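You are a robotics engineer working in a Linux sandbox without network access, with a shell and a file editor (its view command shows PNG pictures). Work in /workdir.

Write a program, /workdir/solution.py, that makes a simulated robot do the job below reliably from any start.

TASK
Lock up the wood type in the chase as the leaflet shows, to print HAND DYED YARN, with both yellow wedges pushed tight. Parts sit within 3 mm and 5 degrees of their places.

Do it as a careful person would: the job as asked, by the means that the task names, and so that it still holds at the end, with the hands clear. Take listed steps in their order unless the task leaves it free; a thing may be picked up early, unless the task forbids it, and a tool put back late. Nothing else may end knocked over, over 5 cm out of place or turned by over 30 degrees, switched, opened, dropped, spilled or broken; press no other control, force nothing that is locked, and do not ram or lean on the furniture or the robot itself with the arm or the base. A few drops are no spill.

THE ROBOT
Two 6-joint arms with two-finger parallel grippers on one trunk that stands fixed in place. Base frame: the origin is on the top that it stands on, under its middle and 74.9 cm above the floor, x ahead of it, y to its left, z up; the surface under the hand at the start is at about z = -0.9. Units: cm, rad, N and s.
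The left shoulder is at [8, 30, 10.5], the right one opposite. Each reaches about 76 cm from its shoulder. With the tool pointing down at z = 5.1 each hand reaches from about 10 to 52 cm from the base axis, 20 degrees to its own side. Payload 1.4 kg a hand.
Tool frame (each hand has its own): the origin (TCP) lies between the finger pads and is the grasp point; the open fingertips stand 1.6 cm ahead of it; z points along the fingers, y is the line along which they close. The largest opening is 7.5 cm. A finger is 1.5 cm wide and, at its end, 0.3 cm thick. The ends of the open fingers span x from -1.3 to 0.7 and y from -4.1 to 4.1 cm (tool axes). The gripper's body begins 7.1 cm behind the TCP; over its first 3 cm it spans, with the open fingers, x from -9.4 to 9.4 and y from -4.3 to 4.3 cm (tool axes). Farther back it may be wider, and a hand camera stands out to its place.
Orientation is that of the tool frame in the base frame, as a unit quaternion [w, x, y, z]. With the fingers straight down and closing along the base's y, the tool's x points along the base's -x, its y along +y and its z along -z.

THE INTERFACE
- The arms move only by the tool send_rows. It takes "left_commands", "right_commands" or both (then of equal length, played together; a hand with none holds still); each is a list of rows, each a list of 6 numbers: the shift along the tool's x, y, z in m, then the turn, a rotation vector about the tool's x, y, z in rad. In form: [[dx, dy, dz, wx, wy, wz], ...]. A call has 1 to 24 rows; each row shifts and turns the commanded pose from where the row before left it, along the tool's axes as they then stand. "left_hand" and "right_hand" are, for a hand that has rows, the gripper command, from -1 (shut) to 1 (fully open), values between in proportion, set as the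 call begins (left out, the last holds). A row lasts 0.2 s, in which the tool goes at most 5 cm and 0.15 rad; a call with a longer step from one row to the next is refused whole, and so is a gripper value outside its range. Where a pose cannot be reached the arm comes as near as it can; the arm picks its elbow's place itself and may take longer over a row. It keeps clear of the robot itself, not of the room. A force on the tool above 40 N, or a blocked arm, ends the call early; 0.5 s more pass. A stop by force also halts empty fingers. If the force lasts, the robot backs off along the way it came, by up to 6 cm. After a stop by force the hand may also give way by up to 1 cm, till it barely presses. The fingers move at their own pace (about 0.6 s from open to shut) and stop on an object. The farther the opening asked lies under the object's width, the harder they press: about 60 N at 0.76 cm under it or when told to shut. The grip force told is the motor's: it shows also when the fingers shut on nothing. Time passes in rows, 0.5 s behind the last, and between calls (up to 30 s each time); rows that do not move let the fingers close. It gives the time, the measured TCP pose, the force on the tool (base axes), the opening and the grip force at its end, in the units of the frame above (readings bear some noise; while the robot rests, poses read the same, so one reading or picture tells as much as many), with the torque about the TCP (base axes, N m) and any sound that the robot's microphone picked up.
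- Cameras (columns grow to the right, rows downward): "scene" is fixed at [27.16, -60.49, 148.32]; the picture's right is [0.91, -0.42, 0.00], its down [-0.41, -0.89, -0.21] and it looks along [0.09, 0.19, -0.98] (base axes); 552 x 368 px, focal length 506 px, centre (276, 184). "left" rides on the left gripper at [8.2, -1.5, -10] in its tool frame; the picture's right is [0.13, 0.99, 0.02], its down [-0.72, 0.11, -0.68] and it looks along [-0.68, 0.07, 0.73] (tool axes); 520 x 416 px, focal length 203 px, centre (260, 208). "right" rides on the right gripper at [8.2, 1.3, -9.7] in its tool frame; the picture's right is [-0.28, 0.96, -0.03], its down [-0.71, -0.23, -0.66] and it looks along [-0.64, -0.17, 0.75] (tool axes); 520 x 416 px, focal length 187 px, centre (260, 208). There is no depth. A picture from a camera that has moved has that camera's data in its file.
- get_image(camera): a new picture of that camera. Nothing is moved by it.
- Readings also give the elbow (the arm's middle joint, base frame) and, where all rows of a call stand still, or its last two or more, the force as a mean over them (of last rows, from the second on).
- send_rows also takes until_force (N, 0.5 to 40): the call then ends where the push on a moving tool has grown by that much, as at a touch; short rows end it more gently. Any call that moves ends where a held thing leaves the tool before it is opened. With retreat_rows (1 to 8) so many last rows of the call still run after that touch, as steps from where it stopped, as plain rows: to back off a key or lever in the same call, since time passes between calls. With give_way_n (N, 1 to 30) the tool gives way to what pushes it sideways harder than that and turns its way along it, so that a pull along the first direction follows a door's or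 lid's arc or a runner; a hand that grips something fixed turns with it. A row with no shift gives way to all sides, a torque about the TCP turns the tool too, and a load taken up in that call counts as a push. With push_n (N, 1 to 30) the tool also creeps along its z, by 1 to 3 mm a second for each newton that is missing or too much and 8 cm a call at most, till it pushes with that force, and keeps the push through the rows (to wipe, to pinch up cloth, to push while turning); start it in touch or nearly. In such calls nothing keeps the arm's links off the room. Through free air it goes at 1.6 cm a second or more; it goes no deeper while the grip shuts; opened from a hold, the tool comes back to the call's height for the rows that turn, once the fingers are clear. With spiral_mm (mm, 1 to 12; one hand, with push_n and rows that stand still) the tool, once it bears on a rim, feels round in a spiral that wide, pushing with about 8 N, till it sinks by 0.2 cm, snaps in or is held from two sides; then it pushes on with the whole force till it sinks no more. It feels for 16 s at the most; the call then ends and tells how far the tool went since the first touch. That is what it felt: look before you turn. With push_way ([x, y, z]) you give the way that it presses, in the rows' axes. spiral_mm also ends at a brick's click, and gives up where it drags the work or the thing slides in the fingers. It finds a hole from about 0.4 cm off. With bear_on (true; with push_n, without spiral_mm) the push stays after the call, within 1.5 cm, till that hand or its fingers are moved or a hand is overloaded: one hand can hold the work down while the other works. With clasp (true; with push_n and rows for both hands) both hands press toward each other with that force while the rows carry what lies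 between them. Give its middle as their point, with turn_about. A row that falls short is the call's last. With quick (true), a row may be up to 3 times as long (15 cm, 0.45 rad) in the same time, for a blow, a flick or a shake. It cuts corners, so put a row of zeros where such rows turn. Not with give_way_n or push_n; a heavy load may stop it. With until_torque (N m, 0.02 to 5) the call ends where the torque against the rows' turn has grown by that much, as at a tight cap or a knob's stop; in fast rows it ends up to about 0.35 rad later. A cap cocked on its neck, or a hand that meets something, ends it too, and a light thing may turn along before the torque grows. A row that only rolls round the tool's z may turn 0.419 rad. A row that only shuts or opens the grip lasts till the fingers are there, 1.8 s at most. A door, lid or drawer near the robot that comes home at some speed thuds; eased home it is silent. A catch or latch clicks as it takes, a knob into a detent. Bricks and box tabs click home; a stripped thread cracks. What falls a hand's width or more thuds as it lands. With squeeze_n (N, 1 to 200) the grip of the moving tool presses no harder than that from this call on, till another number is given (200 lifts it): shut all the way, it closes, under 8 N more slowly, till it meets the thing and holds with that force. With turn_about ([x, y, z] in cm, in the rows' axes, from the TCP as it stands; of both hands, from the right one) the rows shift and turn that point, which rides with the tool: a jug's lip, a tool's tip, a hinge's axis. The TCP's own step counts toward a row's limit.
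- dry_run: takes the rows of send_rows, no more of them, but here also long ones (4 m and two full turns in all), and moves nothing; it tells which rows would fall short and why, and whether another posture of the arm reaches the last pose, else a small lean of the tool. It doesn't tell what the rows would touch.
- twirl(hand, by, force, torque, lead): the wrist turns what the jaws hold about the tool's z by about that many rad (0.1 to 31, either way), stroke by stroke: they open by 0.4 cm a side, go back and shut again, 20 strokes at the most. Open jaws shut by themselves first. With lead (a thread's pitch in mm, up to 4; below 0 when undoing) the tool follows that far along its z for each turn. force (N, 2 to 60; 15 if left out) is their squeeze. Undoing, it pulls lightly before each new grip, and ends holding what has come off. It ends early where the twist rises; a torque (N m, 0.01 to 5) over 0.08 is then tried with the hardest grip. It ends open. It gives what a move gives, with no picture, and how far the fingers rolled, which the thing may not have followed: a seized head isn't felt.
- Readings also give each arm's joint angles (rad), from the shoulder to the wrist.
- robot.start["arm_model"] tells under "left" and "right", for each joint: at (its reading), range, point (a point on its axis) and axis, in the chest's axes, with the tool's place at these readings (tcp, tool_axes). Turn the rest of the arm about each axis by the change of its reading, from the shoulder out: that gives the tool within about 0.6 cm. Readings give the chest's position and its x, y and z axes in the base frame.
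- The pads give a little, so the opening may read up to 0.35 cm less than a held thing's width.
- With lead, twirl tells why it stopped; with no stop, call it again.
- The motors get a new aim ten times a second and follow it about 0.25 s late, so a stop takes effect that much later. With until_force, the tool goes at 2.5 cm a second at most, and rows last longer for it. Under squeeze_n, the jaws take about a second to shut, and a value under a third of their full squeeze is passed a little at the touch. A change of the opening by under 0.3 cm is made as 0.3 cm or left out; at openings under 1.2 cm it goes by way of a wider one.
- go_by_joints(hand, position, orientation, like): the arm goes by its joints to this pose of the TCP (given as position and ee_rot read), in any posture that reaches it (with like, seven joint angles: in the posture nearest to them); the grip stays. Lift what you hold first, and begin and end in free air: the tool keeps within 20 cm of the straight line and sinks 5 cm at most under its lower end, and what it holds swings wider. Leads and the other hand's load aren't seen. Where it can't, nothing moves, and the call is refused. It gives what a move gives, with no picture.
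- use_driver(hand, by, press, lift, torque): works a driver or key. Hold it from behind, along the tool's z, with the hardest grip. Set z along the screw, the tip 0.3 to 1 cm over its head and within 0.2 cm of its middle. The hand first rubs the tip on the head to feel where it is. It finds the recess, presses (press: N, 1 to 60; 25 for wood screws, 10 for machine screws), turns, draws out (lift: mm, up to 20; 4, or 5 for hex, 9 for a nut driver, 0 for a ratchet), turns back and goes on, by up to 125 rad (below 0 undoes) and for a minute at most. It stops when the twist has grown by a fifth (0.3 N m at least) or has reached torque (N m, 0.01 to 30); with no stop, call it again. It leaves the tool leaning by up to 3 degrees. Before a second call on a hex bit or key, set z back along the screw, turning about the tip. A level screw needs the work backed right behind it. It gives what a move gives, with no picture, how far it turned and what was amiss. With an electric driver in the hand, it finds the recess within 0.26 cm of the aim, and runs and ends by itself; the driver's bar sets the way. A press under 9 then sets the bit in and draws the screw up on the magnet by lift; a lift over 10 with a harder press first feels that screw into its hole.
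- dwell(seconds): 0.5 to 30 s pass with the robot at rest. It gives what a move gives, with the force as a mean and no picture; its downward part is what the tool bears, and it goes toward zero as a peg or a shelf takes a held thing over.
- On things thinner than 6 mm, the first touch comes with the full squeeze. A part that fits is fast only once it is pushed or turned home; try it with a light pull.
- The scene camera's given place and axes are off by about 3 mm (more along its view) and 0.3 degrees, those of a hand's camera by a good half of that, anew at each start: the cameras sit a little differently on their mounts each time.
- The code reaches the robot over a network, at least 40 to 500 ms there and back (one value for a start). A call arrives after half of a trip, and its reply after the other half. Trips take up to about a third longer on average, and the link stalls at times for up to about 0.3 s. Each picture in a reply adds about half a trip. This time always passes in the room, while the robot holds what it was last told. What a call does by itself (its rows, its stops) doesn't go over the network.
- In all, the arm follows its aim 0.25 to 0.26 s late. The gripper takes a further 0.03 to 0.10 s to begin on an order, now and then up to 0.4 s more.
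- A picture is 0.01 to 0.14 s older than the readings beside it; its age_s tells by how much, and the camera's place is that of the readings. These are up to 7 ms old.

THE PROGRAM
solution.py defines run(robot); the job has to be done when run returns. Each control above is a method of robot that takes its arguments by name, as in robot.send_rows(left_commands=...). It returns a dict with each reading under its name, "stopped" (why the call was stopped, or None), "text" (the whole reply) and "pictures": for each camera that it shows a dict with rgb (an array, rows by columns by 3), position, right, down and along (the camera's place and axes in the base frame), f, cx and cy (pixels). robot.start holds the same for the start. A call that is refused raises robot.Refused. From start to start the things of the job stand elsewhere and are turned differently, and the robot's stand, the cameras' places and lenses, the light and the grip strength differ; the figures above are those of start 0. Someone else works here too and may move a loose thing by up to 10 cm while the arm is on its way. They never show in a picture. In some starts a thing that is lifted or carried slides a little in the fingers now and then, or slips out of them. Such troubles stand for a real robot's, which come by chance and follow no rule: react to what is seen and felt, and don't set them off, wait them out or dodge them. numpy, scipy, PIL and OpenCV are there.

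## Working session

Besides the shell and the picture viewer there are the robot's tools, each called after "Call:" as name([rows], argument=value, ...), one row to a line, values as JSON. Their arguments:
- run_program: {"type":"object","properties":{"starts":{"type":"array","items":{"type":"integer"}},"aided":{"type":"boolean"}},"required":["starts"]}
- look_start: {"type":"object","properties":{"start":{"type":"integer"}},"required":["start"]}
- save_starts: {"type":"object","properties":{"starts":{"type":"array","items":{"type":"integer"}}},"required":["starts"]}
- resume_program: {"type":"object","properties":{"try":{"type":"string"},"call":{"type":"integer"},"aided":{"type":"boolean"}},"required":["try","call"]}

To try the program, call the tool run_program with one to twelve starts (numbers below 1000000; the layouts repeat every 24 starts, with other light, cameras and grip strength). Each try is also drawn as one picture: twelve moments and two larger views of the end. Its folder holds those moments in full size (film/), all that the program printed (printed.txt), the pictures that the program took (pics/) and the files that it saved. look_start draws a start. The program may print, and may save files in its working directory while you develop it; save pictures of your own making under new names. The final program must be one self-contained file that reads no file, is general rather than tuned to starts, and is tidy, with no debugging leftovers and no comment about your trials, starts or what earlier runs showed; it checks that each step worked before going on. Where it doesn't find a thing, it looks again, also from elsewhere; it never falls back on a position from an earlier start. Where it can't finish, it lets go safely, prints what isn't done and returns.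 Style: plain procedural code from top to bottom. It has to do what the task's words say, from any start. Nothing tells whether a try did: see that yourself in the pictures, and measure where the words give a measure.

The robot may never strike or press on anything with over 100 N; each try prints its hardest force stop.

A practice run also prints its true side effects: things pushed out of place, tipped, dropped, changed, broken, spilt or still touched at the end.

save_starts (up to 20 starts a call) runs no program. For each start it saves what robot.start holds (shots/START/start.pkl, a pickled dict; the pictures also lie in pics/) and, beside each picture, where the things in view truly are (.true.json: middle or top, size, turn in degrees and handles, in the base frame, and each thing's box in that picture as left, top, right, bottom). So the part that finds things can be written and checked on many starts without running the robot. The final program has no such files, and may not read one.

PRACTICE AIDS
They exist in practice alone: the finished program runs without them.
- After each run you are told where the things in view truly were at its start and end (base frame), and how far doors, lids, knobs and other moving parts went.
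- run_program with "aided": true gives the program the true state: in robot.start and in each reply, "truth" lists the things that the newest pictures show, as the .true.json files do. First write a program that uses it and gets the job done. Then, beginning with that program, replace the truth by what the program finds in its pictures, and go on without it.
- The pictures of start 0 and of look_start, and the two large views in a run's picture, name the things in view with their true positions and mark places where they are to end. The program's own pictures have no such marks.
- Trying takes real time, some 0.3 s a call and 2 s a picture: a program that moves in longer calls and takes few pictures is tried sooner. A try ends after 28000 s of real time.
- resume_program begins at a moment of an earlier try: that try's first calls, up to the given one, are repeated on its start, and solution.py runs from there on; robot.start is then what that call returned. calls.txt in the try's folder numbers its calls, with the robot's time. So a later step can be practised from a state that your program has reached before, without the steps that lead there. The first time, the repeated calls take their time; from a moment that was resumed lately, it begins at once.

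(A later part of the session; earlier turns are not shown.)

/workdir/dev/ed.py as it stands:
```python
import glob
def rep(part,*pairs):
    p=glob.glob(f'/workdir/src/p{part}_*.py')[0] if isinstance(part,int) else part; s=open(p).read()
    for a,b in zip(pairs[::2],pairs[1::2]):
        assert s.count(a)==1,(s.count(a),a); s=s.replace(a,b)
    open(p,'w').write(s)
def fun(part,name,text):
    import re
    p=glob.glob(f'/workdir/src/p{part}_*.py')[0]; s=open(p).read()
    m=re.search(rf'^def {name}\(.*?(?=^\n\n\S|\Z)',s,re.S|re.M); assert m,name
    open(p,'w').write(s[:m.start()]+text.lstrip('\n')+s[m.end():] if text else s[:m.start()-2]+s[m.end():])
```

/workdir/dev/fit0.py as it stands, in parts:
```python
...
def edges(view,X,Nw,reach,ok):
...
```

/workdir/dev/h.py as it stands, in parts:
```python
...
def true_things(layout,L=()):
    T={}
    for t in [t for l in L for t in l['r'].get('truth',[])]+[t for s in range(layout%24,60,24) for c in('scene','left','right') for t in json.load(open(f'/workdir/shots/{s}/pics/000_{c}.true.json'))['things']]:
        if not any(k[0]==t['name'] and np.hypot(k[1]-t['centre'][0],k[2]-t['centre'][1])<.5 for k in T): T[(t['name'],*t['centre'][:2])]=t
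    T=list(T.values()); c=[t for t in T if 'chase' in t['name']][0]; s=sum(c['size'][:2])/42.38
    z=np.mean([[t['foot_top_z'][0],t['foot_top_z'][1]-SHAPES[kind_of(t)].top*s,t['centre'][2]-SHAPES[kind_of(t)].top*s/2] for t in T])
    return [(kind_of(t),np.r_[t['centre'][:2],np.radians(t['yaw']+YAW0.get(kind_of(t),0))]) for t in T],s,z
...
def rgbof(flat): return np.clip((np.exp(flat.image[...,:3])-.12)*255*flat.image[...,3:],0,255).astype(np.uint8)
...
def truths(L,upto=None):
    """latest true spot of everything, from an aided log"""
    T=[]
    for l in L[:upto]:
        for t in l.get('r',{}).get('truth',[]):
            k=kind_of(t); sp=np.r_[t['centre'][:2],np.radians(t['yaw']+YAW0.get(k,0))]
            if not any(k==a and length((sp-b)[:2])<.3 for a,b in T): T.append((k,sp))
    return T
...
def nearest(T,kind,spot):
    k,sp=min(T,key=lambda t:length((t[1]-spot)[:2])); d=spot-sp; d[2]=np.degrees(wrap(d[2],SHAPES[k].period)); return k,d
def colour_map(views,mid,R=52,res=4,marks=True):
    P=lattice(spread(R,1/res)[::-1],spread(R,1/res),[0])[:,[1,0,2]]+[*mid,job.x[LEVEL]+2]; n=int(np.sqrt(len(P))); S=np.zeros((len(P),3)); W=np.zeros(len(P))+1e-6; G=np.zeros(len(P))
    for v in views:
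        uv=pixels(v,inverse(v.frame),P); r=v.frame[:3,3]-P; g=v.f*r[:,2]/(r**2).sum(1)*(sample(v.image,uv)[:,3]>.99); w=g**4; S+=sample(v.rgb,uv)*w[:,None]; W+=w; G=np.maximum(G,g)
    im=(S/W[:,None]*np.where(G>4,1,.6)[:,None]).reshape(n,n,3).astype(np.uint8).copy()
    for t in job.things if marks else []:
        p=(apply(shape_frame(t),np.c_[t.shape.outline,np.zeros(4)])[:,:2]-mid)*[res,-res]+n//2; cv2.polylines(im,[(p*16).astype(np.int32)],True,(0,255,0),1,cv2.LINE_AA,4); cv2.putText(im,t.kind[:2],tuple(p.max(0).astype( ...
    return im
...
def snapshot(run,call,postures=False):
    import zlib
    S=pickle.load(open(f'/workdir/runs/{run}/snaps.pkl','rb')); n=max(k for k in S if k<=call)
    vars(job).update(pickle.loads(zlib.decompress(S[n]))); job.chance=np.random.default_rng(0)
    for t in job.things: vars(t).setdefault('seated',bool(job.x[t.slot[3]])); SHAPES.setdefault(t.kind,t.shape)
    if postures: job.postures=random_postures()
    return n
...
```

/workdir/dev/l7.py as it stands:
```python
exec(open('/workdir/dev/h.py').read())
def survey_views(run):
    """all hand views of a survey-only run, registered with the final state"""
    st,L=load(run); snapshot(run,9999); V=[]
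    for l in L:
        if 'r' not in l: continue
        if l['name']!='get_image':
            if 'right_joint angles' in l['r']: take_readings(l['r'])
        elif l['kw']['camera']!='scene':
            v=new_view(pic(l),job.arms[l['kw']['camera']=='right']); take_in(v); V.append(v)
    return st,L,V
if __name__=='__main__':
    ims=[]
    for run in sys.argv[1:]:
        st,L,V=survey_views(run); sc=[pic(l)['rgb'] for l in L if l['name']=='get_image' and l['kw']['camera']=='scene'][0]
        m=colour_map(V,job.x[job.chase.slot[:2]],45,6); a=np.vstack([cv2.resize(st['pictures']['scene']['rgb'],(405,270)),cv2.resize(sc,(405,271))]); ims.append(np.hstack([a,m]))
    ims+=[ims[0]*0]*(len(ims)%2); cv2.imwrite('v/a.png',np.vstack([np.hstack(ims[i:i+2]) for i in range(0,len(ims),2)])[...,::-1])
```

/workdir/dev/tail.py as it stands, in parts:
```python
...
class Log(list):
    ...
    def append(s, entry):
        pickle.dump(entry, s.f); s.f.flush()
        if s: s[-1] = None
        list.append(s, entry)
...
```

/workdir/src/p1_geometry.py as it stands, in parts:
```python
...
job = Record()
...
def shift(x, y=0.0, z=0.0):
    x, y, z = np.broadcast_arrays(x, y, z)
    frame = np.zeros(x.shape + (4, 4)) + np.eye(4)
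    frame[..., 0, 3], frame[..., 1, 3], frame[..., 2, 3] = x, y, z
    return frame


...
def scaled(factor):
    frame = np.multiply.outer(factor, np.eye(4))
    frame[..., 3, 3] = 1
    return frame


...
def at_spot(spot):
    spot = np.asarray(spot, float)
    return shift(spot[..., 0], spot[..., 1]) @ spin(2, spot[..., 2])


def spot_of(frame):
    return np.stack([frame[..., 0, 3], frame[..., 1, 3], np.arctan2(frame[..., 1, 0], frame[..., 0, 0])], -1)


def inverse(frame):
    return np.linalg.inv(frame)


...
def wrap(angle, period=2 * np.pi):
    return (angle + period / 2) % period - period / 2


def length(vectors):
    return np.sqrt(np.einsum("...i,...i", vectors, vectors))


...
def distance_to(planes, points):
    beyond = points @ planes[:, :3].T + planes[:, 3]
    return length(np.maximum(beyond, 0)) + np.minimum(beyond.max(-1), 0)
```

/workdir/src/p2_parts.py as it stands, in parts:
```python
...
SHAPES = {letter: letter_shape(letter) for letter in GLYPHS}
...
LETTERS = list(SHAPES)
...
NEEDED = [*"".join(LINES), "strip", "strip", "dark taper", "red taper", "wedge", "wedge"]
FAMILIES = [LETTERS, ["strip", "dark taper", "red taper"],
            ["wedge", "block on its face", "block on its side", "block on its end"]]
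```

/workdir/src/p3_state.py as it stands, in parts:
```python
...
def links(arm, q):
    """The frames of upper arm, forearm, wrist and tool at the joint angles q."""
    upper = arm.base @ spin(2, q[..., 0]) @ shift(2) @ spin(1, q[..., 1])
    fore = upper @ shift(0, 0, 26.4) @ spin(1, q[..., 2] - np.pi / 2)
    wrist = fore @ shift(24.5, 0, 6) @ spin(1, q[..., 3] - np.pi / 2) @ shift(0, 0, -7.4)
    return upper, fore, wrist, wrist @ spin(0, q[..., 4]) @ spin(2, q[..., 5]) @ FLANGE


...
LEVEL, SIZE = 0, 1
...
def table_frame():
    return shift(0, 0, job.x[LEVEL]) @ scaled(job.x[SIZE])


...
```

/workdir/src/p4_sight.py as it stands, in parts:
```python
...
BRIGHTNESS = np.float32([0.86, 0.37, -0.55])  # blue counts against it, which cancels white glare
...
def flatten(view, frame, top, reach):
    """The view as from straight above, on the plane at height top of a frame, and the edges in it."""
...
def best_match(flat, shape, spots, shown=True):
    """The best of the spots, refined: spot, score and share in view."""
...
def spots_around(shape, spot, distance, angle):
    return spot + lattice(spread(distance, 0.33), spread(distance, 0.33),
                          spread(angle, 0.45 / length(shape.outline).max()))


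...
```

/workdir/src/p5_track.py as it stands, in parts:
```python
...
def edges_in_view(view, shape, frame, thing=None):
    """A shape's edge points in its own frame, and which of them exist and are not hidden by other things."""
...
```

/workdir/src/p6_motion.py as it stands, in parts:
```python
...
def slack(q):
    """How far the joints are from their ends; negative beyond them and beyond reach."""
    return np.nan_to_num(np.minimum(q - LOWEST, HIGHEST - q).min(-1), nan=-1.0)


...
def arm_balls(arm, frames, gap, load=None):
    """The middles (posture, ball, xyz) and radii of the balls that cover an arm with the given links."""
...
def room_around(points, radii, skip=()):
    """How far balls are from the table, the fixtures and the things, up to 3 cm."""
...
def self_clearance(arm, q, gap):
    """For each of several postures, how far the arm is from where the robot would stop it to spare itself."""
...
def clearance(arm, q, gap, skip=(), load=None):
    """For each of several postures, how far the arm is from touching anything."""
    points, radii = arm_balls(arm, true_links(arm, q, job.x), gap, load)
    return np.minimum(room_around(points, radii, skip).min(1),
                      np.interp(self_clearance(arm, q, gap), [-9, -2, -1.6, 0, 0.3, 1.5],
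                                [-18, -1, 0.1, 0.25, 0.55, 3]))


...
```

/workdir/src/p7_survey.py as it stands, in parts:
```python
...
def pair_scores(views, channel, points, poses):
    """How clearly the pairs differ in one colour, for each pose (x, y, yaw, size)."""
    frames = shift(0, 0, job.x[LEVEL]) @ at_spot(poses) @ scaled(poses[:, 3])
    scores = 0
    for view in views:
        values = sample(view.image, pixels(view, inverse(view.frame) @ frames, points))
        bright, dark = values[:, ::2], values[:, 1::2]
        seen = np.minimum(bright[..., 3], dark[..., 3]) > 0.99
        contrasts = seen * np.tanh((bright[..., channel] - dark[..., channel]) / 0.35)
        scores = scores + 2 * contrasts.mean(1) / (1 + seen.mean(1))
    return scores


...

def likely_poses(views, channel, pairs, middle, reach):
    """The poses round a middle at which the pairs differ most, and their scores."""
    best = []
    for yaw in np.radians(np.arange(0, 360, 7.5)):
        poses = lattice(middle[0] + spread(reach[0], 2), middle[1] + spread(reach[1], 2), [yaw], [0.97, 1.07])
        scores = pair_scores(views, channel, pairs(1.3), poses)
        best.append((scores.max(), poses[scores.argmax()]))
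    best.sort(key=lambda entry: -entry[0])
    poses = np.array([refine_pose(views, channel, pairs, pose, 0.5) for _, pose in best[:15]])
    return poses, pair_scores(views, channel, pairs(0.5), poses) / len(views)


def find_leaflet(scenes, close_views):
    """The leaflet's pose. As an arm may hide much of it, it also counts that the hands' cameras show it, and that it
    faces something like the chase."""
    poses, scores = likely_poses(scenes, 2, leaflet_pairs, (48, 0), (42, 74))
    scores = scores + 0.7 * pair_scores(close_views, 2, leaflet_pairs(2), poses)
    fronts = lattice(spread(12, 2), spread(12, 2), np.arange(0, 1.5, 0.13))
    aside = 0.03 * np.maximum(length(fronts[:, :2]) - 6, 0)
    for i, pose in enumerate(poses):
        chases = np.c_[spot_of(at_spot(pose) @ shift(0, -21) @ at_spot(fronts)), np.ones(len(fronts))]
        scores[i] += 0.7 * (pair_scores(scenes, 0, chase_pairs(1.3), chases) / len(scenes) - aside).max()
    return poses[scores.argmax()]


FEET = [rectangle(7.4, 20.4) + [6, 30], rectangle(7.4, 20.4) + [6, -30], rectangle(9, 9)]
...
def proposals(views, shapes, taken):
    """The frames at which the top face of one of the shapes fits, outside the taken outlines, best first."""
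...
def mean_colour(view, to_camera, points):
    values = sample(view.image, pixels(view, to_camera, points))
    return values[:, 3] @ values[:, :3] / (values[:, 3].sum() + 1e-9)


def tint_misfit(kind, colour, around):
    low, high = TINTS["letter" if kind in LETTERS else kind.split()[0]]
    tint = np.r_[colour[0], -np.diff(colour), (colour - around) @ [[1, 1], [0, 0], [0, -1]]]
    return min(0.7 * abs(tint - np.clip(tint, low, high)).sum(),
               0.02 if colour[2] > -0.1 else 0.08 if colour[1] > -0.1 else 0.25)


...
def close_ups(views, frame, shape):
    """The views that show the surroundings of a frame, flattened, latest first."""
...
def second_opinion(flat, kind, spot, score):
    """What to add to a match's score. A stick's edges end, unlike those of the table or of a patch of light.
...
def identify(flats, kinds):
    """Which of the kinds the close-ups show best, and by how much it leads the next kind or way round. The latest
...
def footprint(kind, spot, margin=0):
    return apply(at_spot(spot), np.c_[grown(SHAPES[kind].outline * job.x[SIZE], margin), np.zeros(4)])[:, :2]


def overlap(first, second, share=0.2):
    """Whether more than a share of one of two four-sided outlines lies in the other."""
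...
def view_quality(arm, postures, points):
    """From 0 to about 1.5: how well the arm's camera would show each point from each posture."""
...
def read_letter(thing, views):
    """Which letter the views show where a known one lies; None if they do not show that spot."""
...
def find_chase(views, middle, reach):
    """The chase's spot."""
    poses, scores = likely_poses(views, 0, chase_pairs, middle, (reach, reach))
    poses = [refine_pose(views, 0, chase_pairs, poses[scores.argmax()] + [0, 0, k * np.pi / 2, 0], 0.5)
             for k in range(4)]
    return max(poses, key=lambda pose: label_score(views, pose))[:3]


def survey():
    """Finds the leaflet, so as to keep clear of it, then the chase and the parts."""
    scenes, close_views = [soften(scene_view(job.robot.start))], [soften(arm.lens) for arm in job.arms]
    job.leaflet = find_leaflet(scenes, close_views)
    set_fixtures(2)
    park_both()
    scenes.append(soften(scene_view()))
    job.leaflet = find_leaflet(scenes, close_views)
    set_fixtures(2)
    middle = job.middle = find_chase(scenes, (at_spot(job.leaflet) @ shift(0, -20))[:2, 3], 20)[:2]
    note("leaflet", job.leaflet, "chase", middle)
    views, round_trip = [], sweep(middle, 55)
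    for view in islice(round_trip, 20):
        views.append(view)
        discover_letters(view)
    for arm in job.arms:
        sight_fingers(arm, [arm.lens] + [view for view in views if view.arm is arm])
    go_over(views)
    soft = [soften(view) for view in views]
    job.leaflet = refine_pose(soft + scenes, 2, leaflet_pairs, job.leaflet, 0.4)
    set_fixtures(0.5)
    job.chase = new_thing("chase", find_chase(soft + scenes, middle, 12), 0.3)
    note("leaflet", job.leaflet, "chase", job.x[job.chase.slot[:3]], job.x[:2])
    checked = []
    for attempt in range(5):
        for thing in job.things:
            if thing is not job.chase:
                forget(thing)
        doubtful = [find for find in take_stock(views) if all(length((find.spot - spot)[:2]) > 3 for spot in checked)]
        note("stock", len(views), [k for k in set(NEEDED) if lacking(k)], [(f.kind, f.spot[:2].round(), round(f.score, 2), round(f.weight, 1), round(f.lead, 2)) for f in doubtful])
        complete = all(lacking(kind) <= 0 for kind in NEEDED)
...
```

View /workdir/v/a.png

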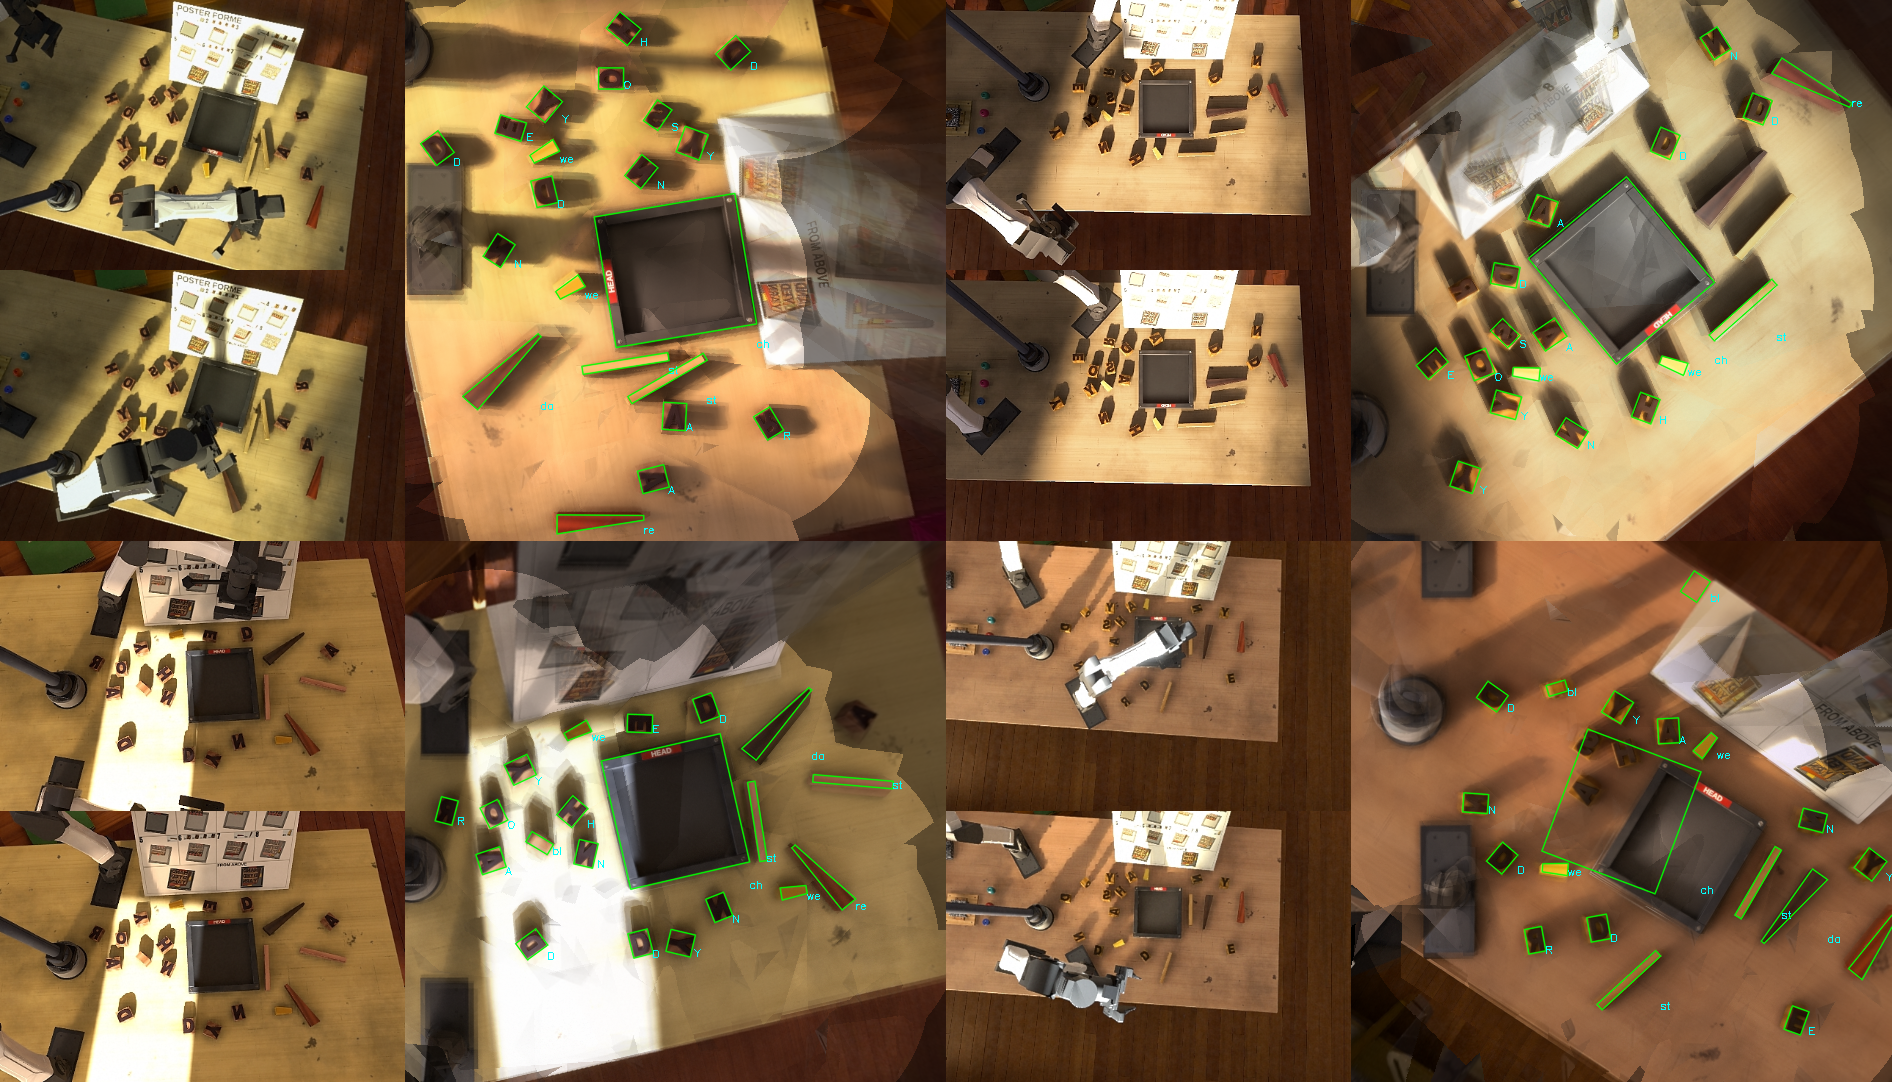

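```bash
cd /workdir; cat > /tmp/e.py <<'E'
exec(open('dev/ed.py').read())
rep('src/p7_survey.py',
'''    scores = 0
    for view in views:''','''    contrasts = sightings = 0
    for view in views:''',
'''        contrasts = seen * np.tanh((bright[..., channel] - dark[..., channel]) / 0.35)
        scores = scores + 2 * contrasts.mean(1) / (1 + seen.mean(1))
    return scores
''','''        contrasts = contrasts + seen * np.tanh((bright[..., channel] - dark[..., channel]) / 0.35)
        sightings = sightings + seen
    return 2 * (contrasts / np.maximum(sightings, 1)).mean(1) / (1 + (sightings > 0).mean(1))
''',
'''def likely_poses(views, channel, pairs, middle, reach):''','''def likely_poses(views, channel, pairs, middle, reach, turn=360):''',
'''np.arange(0, 360, 7.5)''','''np.arange(0, turn, 7.5)''',
'''pairs(0.5), poses) / len(views)''','''pairs(0.5), poses)''',
'''chases) / len(scenes) - aside''','''chases) - aside''',
'''chase_pairs, middle, (reach, reach))
''','''chase_pairs, middle, (reach, reach), 90)
    scores = scores - 0.01 * length(poses[:, :2] - middle[:2])
''',
'''    middle = job.middle = find_chase(scenes, (at_spot(job.leaflet) @ shift(0, -20))[:2, 3], 20)[:2]
''','''    front = (at_spot(job.leaflet) @ shift(0, -23))[:2, 3]
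    middle = job.middle = find_chase(scenes, front, 20)[:2]
''',
'''find_chase(soft + scenes, middle, 12), 0.3)
''','''find_chase(soft + scenes, front, 20), 0.3)
    job.middle = job.x[job.chase.slot[:2]]
''')
E
python /tmp/e.py; cat > dev/l8.py <<'E'
__name__='x'; exec(open('/workdir/dev/l7.py').read())
for run in sys.argv[1:]:
    st,L,V=survey_views(run); T=truths([dict(r=st)]+L); c=[t for l in L for t in l.get('r',{}).get('truth',[]) if 'chase' in t['name']][0]
    print(run,'size',job.x[SIZE],sum(c['size'][:2])/42.38,'level',job.x[LEVEL],c['foot_top_z'])
    known=job.things; A=np.array([(job.x[t.slot[:2]],nearest(T,t.kind,job.x[t.slot[:3]])[1][:2]) for t in known if t.kind in NEEDED and length(nearest(T,t.kind,job.x[t.slot[:3]])[1][:2])<3])
    fit=np.linalg.lstsq(np.c_[A[:,0],np.ones(len(A))],A[:,1],rcond=None)[0]; ims=[]
    for k,sp in T:
        if k=='chase' or k in LETTERS and k!='R': continue
        sp=sp+np.r_[np.r_[sp[:2],1]@fit,0]; job.things=[t for t in known if length(job.x[t.slot[:2]]-sp[:2])>2.5]
        fam=next(f for f in FAMILIES if k in f); flats=close_ups(V,table_frame()@inverse(table_frame())@shift(0,0,job.x[LEVEL])@at_spot(sp)@scaled(job.x[SIZE]),SHAPES[fam[0]])
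        if not flats: continue
        f=identify(flats,fam); print(k,'->',f.kind,round(f.score,2),round(f.lead,2),f.spot-sp); shape=SHAPES[k]; row=[]
        ring = np.c_[shape.edges[:, :2] + 2 * shape.edges[:, 2:4], np.ones(len(shape.edges))]; R=[]
        for flat in flats:
            found,score,share=best_match(flat,shape,spots_around(shape,0,.7,.05),edges_in_view(flat.view,shape,flat.frame)[1]); tc=inverse(flat.view.frame)@flat.frame@at_spot(found)
            col,ar=mean_colour(flat.view,tc,shape.face),mean_colour(flat.view,tc,ring)
            R.append([flat.weight,share,score,second_opinion(flat,k,found,score),tint_misfit(k,col,ar),col[0],*-np.diff(col),*(col-ar)@[[1,1],[0,0],[0,-1]]])
            row.append(cv2.resize(rgbof(flatten(flat.view,flat.frame,shape.top,[11,5])),None,fx=2,fy=2,interpolation=cv2.INTER_CUBIC))
        R=np.array(R); print('   scores',R[:,2],'second',R[:,3].mean().round(2),'tint',R[:,4:].mean(0)); ims.append(np.hstack(row+[row[0]*0]*(7-len(row))))
    job.things=known; cv2.imwrite(f'v/{run}.png',np.vstack(ims)[...,::-1])
cv2.imwrite('v/a.png',np.vstack([cv2.imread(f'v/{r}.png') for r in sys.argv[1:]]))
E
python dev/l8.py 049_start84 049_start85
```

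```text
049_start84 size 1.0431128938810663 1.0335063709296837 level -0.13418841859860547 [-0.1, 1.7]
strip -> strip 0.52 0.12 [ 0.12 -0.05 -0.01]
   scores [0.65 0.56 0.58 0.55 0.55 0.64 0.69] second -0.06 tint [ 0.02 -0.01  0.09  0.37  0.44  0.14]
strip -> strip 0.6 0.19 [ 0.03 -0.04 -0.  ]
   scores [0.57 0.66 0.58 0.78 0.55 0.57 0.54] second -0.01 tint [ 0.03 -0.04  0.08  0.35  0.37  0.15]
R -> R 0.44 0.1 [-0.   -0.   -0.01]
   scores [0.38 0.35 0.48 0.45 0.48 0.49 0.4 ] second -0.03 tint [ 0.   -0.81  0.36  0.31 -0.23  0.09]
dark taper -> dark taper 0.51 0.02 [-0.06 -0.16 -0.01]
   scores [0.71 0.68 0.75 0.77 0.68 0.68 0.82] second 0.0 tint [ 0.18 -0.57  0.19  0.09 -0.02 -0.04]
049_start85 size 1.0811102835745294 1.0783388390750355 level -0.49776846923982665 [-0.5, 1.4]
strip -> strip 0.64 0.32 [-0.01  0.01 -0.  ]
   scores [0.62 0.63 0.63 0.63 0.74 0.66 0.67] second -0.01 tint [0.   0.1  0.24 0.45 0.36 0.09]
strip -> strip 0.62 0.16 [-0.04  0.02 -0.  ]
   scores [0.69 0.65 0.7  0.53 0.59 0.64 0.75] second -0.02 tint [0.   0.04 0.33 0.49 0.46 0.18]
R -> R 0.65 0.21 [ 0.02  0.   -0.01]
   scores [0.7  0.63 0.63 0.56 0.62 0.65 0.6 ] second 0.03 tint [ 0.   -0.93  0.37  0.1  -0.63 -0.16]
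dark taper -> red taper 0.69 0.01 [ 0.23 -1.51 -0.16]
   scores [0.55 0.72 0.59 0.68 0.71 0.7  0.69] second 0.0 tint [ 0.04 -0.47  0.4   0.25 -0.29  0.08]
red taper -> red taper 0.78 0.25 [-0.1  -0.12 -0.  ]
   scores [0.7  0.72 0.76 0.76 0.86 0.74 0.73] second 0.0 tint [ 0.   -0.42  0.76  0.25 -0.1   0.43]
```

View /workdir/v/a.png

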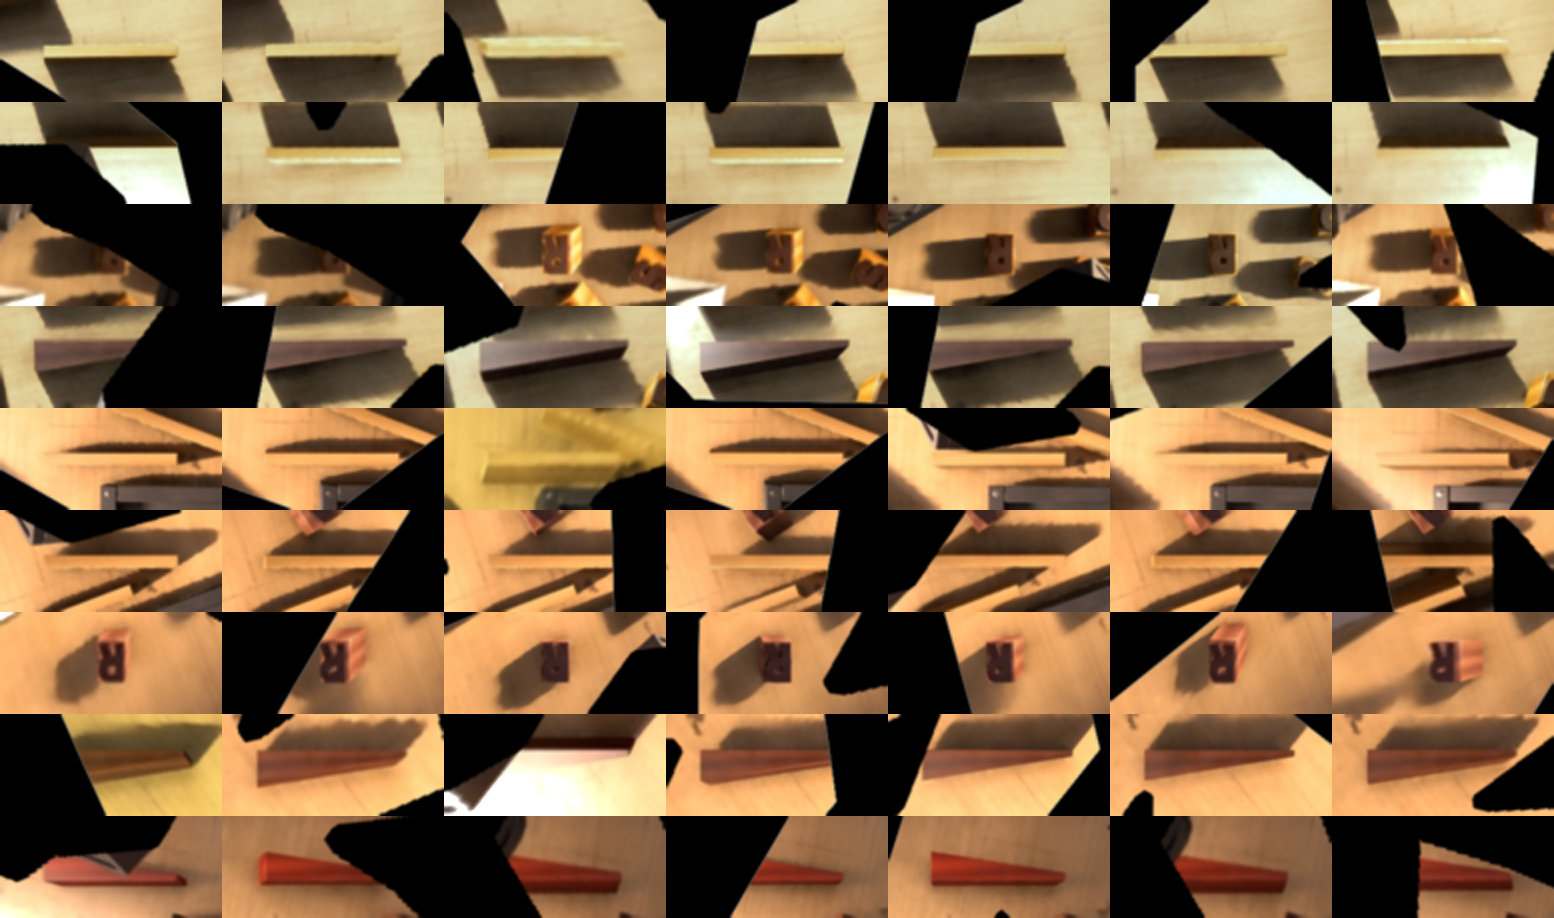

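```bash
cd /workdir; ls runs/*/log.pkl | wc -l; ls runs/*/log.pkl | sed 's/runs.//;s/.log.pkl//' | tr '\n' ' '; df -h . | tail -1; cat > dev/l9.py <<'E'
__name__='x'; exec(open('/workdir/dev/l7.py').read())
ims=[]
for run,n in (('049_start84',74),('049_start85',44)):
    st,L,V=survey_views(run); T=[t for t in truths([dict(r=st)]+L) if t[0] in FAMILIES[1]]; V=V[:n]
    job.things=[t for t in job.things if t.kind in LETTERS or t.kind=='chase']; kinds=FAMILIES[1]
    taken = [footprint(thing.kind, job.x[thing.slot[:3]]) for thing in job.things] + FEET
    frames = proposals(V, [SHAPES[kind] for kind in kinds], taken)
    frames = [near for near in frames[distance_to(job.fixtures[0], frames[:, :3, 3]) > -0.5] if not any(overlap(footprint(kinds[0], spot_of(near)), other) for other in taken)]
    S=np.array([spot_of(f) for f in frames])
    for k,sp in T: print(run,k,np.flatnonzero((length(S[:,:2]-sp[:2])<3.5)&(abs(wrap(S[:,2]-sp[2],np.pi))<.25))[:3],len(S))
    mid=job.x[job.chase.slot[:2]]; m=colour_map(V,mid,65,5)
    for s in S[:45]: cv2.polylines(m,[((footprint('strip',s)-mid)*[5,-5]+len(m)//2).astype(np.int32)],True,(0,0,255))
    ims.append(m)
cv2.imwrite('v/a.png',np.hstack(ims)[...,::-1])
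E
python dev/l9.py
```

```text
125
004_start3 005_start13 007_start27 008_start17 008_start24 008_start36 008_start5 010_start0 010_start24 011_start0 012_start0 013_start0 013_start2 014_start0 014_start2 014_start7 015_start12 016_start28 016_start29 016_start33 016_start38 016_start43 016_start44 016_start46 016_start47 017_start28 017_start29 018_start0 018_start1 018_start10 018_start11 018_start2 018_start3 018_start4 018_start6 018_start7 018_start8 018_start9 019_start0 019_start12 019_start14 019_start17 019_start20 019_start4 019_start6 019_start7 020_start0 020_start1 020_start10 020_start13 020_start14 020_start15 020_start16 020_start2 020_start4 020_start6 020_start7 021_start14 021_start16 021_start17 021_start18 021_start19 021_start20 021_start21 021_start22 021_start23 021_start5 022_start25 022_start26 022_start30 022_start31 022_start34 022_start37 022_start39 022_start43 023_start16 023_start22 023_start32 023_start35 023_start49 023_start5 023_start50 023_start51 023_start52 023_start54 024_start53 024_start55 024_start56 024_start57 024_start58 024_start59 025_start55 026_start55 027_start55 028_start55 029_start55 030_start55 031_start55 032_start55 033_start55 034_start55 035_start55 036_start41 036_start42 036_start53 036_start55 036_start56 036_start58 039_start79 040_start65 040_start72 040_start74 040_start79 041_start72 042_start72 043_start74 044_start74 049_start1200 049_start1204 049_start1213 049_start1214 049_start1454 049_start84 049_start85 049_start86 /dev/vda        252G   23G   59G  28% /
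049_start84 strip [3] 101
049_start84 strip [2] 101
049_start84 dark taper [1] 101
049_start85 strip [2] 98
049_start85 strip [3] 98
049_start85 dark taper [1] 98
049_start85 red taper [0] 98
```

View /workdir/v/a.png

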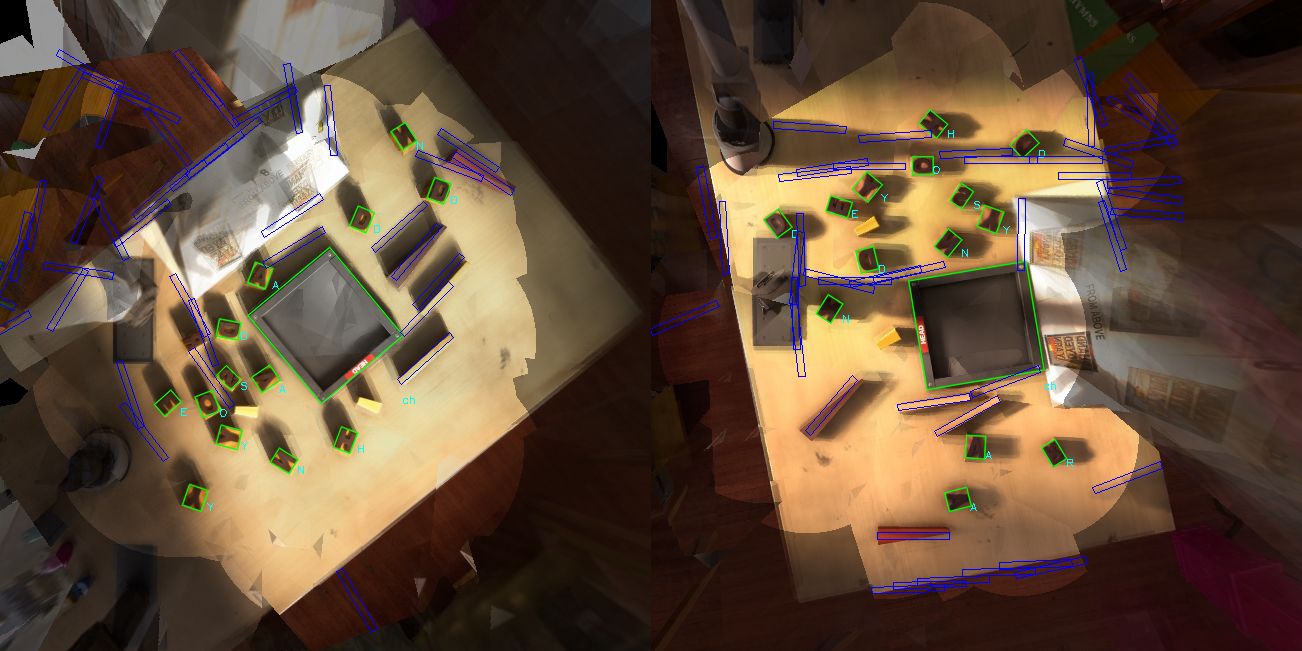

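```bash
cd /workdir; cat > dev/l10.py <<'E'
__name__='x'; exec(open('/workdir/dev/l7.py').read())
B0=BRIGHTNESS.copy(); OPT=[[.86,.37,-.55],[.86,.55,-.9],[.7,.9,-1.25],[.4,1.4,-1.5],[.8,1.2,-1.8],[0,2,-1.9]]
for run in sys.argv[1:]:
    BRIGHTNESS[:]=B0; st,L,V=survey_views(run); known=job.things; out=[]
    for b in OPT:
        BRIGHTNESS[:]=b; R=[]
        for t in known:
            if t.kind in LETTERS and t.kind in NEEDED:
                f=read_letter(t,V); R.append([f.score,f.lead*(1 if f.kind==t.kind else -1)])
        R=np.array(R); out.append([R[:,0].min(),np.median(R[:,0]),R[:,1].min(),np.median(R[:,1])])
    print(run,*np.array(out),flush=True)
E
(python dev/l10.py 049_start84 049_start85 049_start1213 > v/o1.txt &) ; python dev/l10.py 049_start1214 049_start86 049_start1204; sleep 20; cat v/o1.txt
```

```text
049_start1214 [0.58 0.68 0.09 0.13] [0.6  0.7  0.09 0.13] [0.6  0.7  0.09 0.13] [0.6  0.71 0.09 0.13] [0.59 0.7  0.07 0.12] [0.6  0.7  0.08 0.13]
049_start86 [0.6  0.75 0.08 0.14] [0.61 0.75 0.07 0.14] [0.63 0.75 0.07 0.14] [0.63 0.75 0.07 0.14] [0.62 0.75 0.07 0.14] [0.62 0.75 0.07 0.14]
049_start1204 [0.57 0.72 0.11 0.16] [0.59 0.73 0.1  0.16] [0.59 0.73 0.1  0.16] [0.59 0.73 0.09 0.16] [0.58 0.72 0.09 0.16] [0.59 0.72 0.09 0.16]
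049_start84 [0.49 0.57 0.04 0.12] [0.5  0.58 0.04 0.12] [0.5  0.59 0.04 0.12] [0.51 0.6  0.03 0.12] [0.48 0.57 0.02 0.12] [0.51 0.57 0.03 0.12]
049_start85 [0.57 0.61 0.06 0.14] [0.58 0.62 0.06 0.13] [0.59 0.63 0.06 0.14] [0.59 0.64 0.06 0.14] [0.59 0.64 0.06 0.15] [0.59 0.65 0.06 0.15]
049_start1213 [0.63 0.71 0.06 0.15] [0.64 0.72 0.06 0.16] [0.64 0.72 0.06 0.16] [0.64 0.72 0.06 0.16] [0.64 0.71 0.06 0.15] [0.64 0.72 0.06 0.15]
```

```bash
cd /workdir; cat > dev/l11.py <<'E'
exec(open('/workdir/dev/h.py').read())
snapshot('049_start1214',9999,True); P=np.array([[76,25.5,job.x[LEVEL]+2]])
for arm in job.arms:
    q=view_quality(arm,job.postures,P)[:,0]; t=time.time(); c=np.concatenate([clearance(arm,p,7.5) for p in np.array_split(job.postures,20)]); print(arm.name,arm.lens.f,len(q),time.time()-t,(c>2.5).mean(),np.sort(q)[-1],np.sort(q[c>2.5])[-10:])
    near=length(links(arm, job.postures)[3][:, :2, 3] - job.middle) < 45; print(near.sum(),np.sort((q*(c>2.5))[near][:3500])[-10:], np.flatnonzero((c>2.5)[np.argsort(-q)])[:5])
E
python dev/l11.py
```

```text
left 171.5 7317 0.5692293643951416 0.4884515511821785 1.5 [0.   0.   0.   0.   0.   0.   0.   0.   0.02 0.22]
3163 [0.   0.   0.   0.   0.   0.   0.   0.   0.02 0.22] [31 58 63 64 68]
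right 205.3 7317 0.5627658367156982 0.7985513188465218 0.0 [0. 0. 0. 0. 0. 0. 0. 0. 0. 0.]
2542 [0. 0. 0. 0. 0. 0. 0. 0. 0. 0.] [2 4 5 6 8]
```

```bash
cd /workdir; sed -n 9,16p src/p3*.py; cat > dev/l11.py <<'E'
exec(open('/workdir/dev/h.py').read())
snapshot('049_start1214',9999,True); P=np.array([[76,25.5,job.x[LEVEL]+2]])
arm=job.arms[0]
r=length(links(arm,job.postures)[3][:,:2,3]-arm.base[:2,3]); print(np.histogram(r,np.arange(0,85,5))[0])
q = job.chance.uniform([-2.5, -0.6, 0.55, -1.3, -0.7, -1.95], [2.5, 1.5, 2.7, 0.45, 0.7, 1.95], (400000, 6))
q[:, 3] += np.pi - q[:, 1] - q[:, 2]; h=links(arm,q)[3][:,2,3]; q=q[(slack(q)>.05)&(h>9)&(h<28)]
for arm in job.arms:
    v=view_quality(arm,q,P)[:,0]; g=q[v>.1]; v=v[v>.1]
    if len(g):
        c=clearance(arm,g,7.5); print(arm.name,len(g),(c>2.5).sum(),(c>1.5).sum()); i=np.argsort(-v*(c>2.5))[:10]; print(np.c_[g[i],v[i],c[i],links(arm,g[i])[3][:,:3,3]])
E
python dev/l11.py
```

```text
def links(arm, q):
    """The frames of upper arm, forearm, wrist and tool at the joint angles q."""
    upper = arm.base @ spin(2, q[..., 0]) @ shift(2) @ spin(1, q[..., 1])
    fore = upper @ shift(0, 0, 26.4) @ spin(1, q[..., 2] - np.pi / 2)
    wrist = fore @ shift(24.5, 0, 6) @ spin(1, q[..., 3] - np.pi / 2) @ shift(0, 0, -7.4)
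    return upper, fore, wrist, wrist @ spin(0, q[..., 4]) @ spin(2, q[..., 5]) @ FLANGE


[  0  13  80 216 454 633 826 930 951 946 786 613 458 316  92   3]
left 454 8 56
[[-0.51  0.51  1.58 -0.2   0.3  -1.86  0.22  2.97 63.24  8.57 20.54]
 [-0.37  0.38  1.63  0.13  0.23 -1.88  0.21  2.76 61.33 17.03 18.91]
 [-0.52  0.75  1.09  0.74  0.63 -1.79  0.2   2.56 60.87 13.6  13.75]
 [-0.47  0.58  1.26  0.63  0.55 -1.8   0.16  2.64 60.26 16.44 17.35]
 [-0.42  0.39  1.4   0.49  0.3  -1.93  0.14  2.92 59.75 15.5  21.83]
 [-0.05  0.13  1.76  0.08  0.51  1.63  0.13  2.96 59.08 31.64 25.5 ]
 [-0.2   0.25  1.71  0.26 -0.24 -1.67  0.12  2.72 58.29 19.42 17.73]
 [-0.54  0.67  1.13  0.26  0.58 -1.39  0.1   2.81 64.03 10.12 21.86]
 [ 0.23  0.41  1.66  0.1  -0.11  1.47  0.19 -3.81 61.97 36.56 14.69]
 [ 0.24  0.81  0.8   0.63 -0.41  0.86  0.22 -1.   67.3  34.88 18.28]]
right 1 1 1
[[ 0.71  1.1   0.76 -0.    0.25  1.83  0.23  3.   62.34 18.89 14.8 ]]
```

```bash
cd /workdir; cat >> dev/l11.py <<'E'
arm=job.arms[0]; v=view_quality(arm,q,P)[:,0]; g=q[v>.5]; v=v[v>.5]; c=clearance(arm,g,7.5); i=np.argsort(-c)[:14]; print(len(g)); p,r=arm_balls(arm,links(arm,g[i]),7.5); print(np.c_[g[i],v[i],c[i],self_clearance(arm,g[i],7.5),room_around(p,r).argmin(1),links(arm,g[i])[3][:,:3,3]])
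print([(c>k).sum() for k in (2,1.5,1.2,1,.5)])
E
python dev/l11.py | tail -16; grep -n "look_from_best\|look_closely\|sweep(" src/*.py | cut -c1-150
```

```text
124
[[-0.26  0.51  1.3   0.22 -0.09 -1.64  0.51  1.93  6.82  0.   66.75 16.53 23.05]
 [-0.15  0.44  1.66  0.13 -0.38 -1.93  0.57  1.77  6.85  0.   62.68 18.97 13.48]
 [-0.48  1.06  0.82  0.27  0.63 -1.6   0.53  1.65  7.16  0.   70.28 11.47 11.84]
 [-0.38  0.82  1.24  0.12  0.52 -1.69  0.56  1.62  6.95  0.   68.24 17.81 11.83]
 [-0.25  0.6   1.4  -0.07  0.14 -1.57  0.53  1.57  6.86  0.   69.07 20.75 19.37]
 [-0.44  1.02  0.9   0.45  0.68 -1.89  0.67  1.48  7.13  0.   68.77 15.39  9.84]
 [-0.28  0.67  1.47  0.08  0.11 -1.92  0.8   1.45  6.89  0.   67.03 18.89  9.57]
 [-0.4   0.93  0.75  1.09  0.32 -1.94  0.71  1.41  7.05  0.   62.65 16.17  9.93]
 [-0.31  0.77  1.02  0.79  0.09 -1.68  0.62  1.33  6.95  0.   63.61 17.58 10.15]
 [-0.31  0.77  1.18  0.39 -0.02 -1.81  1.04  1.32  6.94  0.   67.53 14.66  9.96]
 [-0.41  1.06  0.67  0.64  0.66 -1.74  0.63  1.21  7.18  0.   69.34 17.03 13.37]
 [-0.25  0.72  1.41 -0.21  0.31 -1.81  0.61  1.19  6.94  0.   70.63 22.87 16.5 ]
 [-0.37  0.96  0.84  0.6   0.27 -1.7   0.99  1.18  7.08  0.   69.02 14.75  9.94]
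 [-0.32  0.84  1.01  0.19  0.59 -1.64  0.51  1.16  7.    0.   70.57 22.49 18.69]]
[np.int64(0), np.int64(5), np.int64(11), np.int64(21), np.int64(33)]
src/p7_survey.py:329:def look_from_best(choices):
src/p7_survey.py:349:def look_closely(spot, views=(), apart=8, side=(0, 0, 1)):
src/p7_survey.py:359:    return look_from_best(choices)
src/p7_survey.py:381:        views += filter(None, [look_closely(job.x[thing.slot[:3]], views)])
src/p7_survey.py:403:def sweep(middle, radius):
src/p7_survey.py:419:    while view := look_from_best([(arm, postures, quality @ unseen) for arm, postures, quality in options]):
src/p7_survey.py:468:    views, round_trip = [], sweep(middle, 55)
src/p7_survey.py:495:                views += filter(None, [look_closely(find.spot, views)])
src/p8z_fallen.py:96:        views = views + [look_closely(frame[:2, 3], side=side * frame[:3, 2] * [1, 1, 0]) for side in (1, -1)]
src/p8z_fallen.py:135:        views += filter(None, [look_closely(middle, views, 16)])
src/p8z_fallen.py:157:        views += filter(None, [look_closely((place @ shift(-6))[:2, 3], views)])
src/p9_forme.py:214:        views.append(look_closely(job.x[thing.slot[:3]], views))
src/p9_forme.py:223:    views = list(islice(sweep(spot[:2], 20), 4))
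src/p9_forme.py:237:    views = list(islice(sweep(middle, radius), count))
src/p9_forme.py:241:                views += filter(None, [look_closely(find.spot, views)])
```

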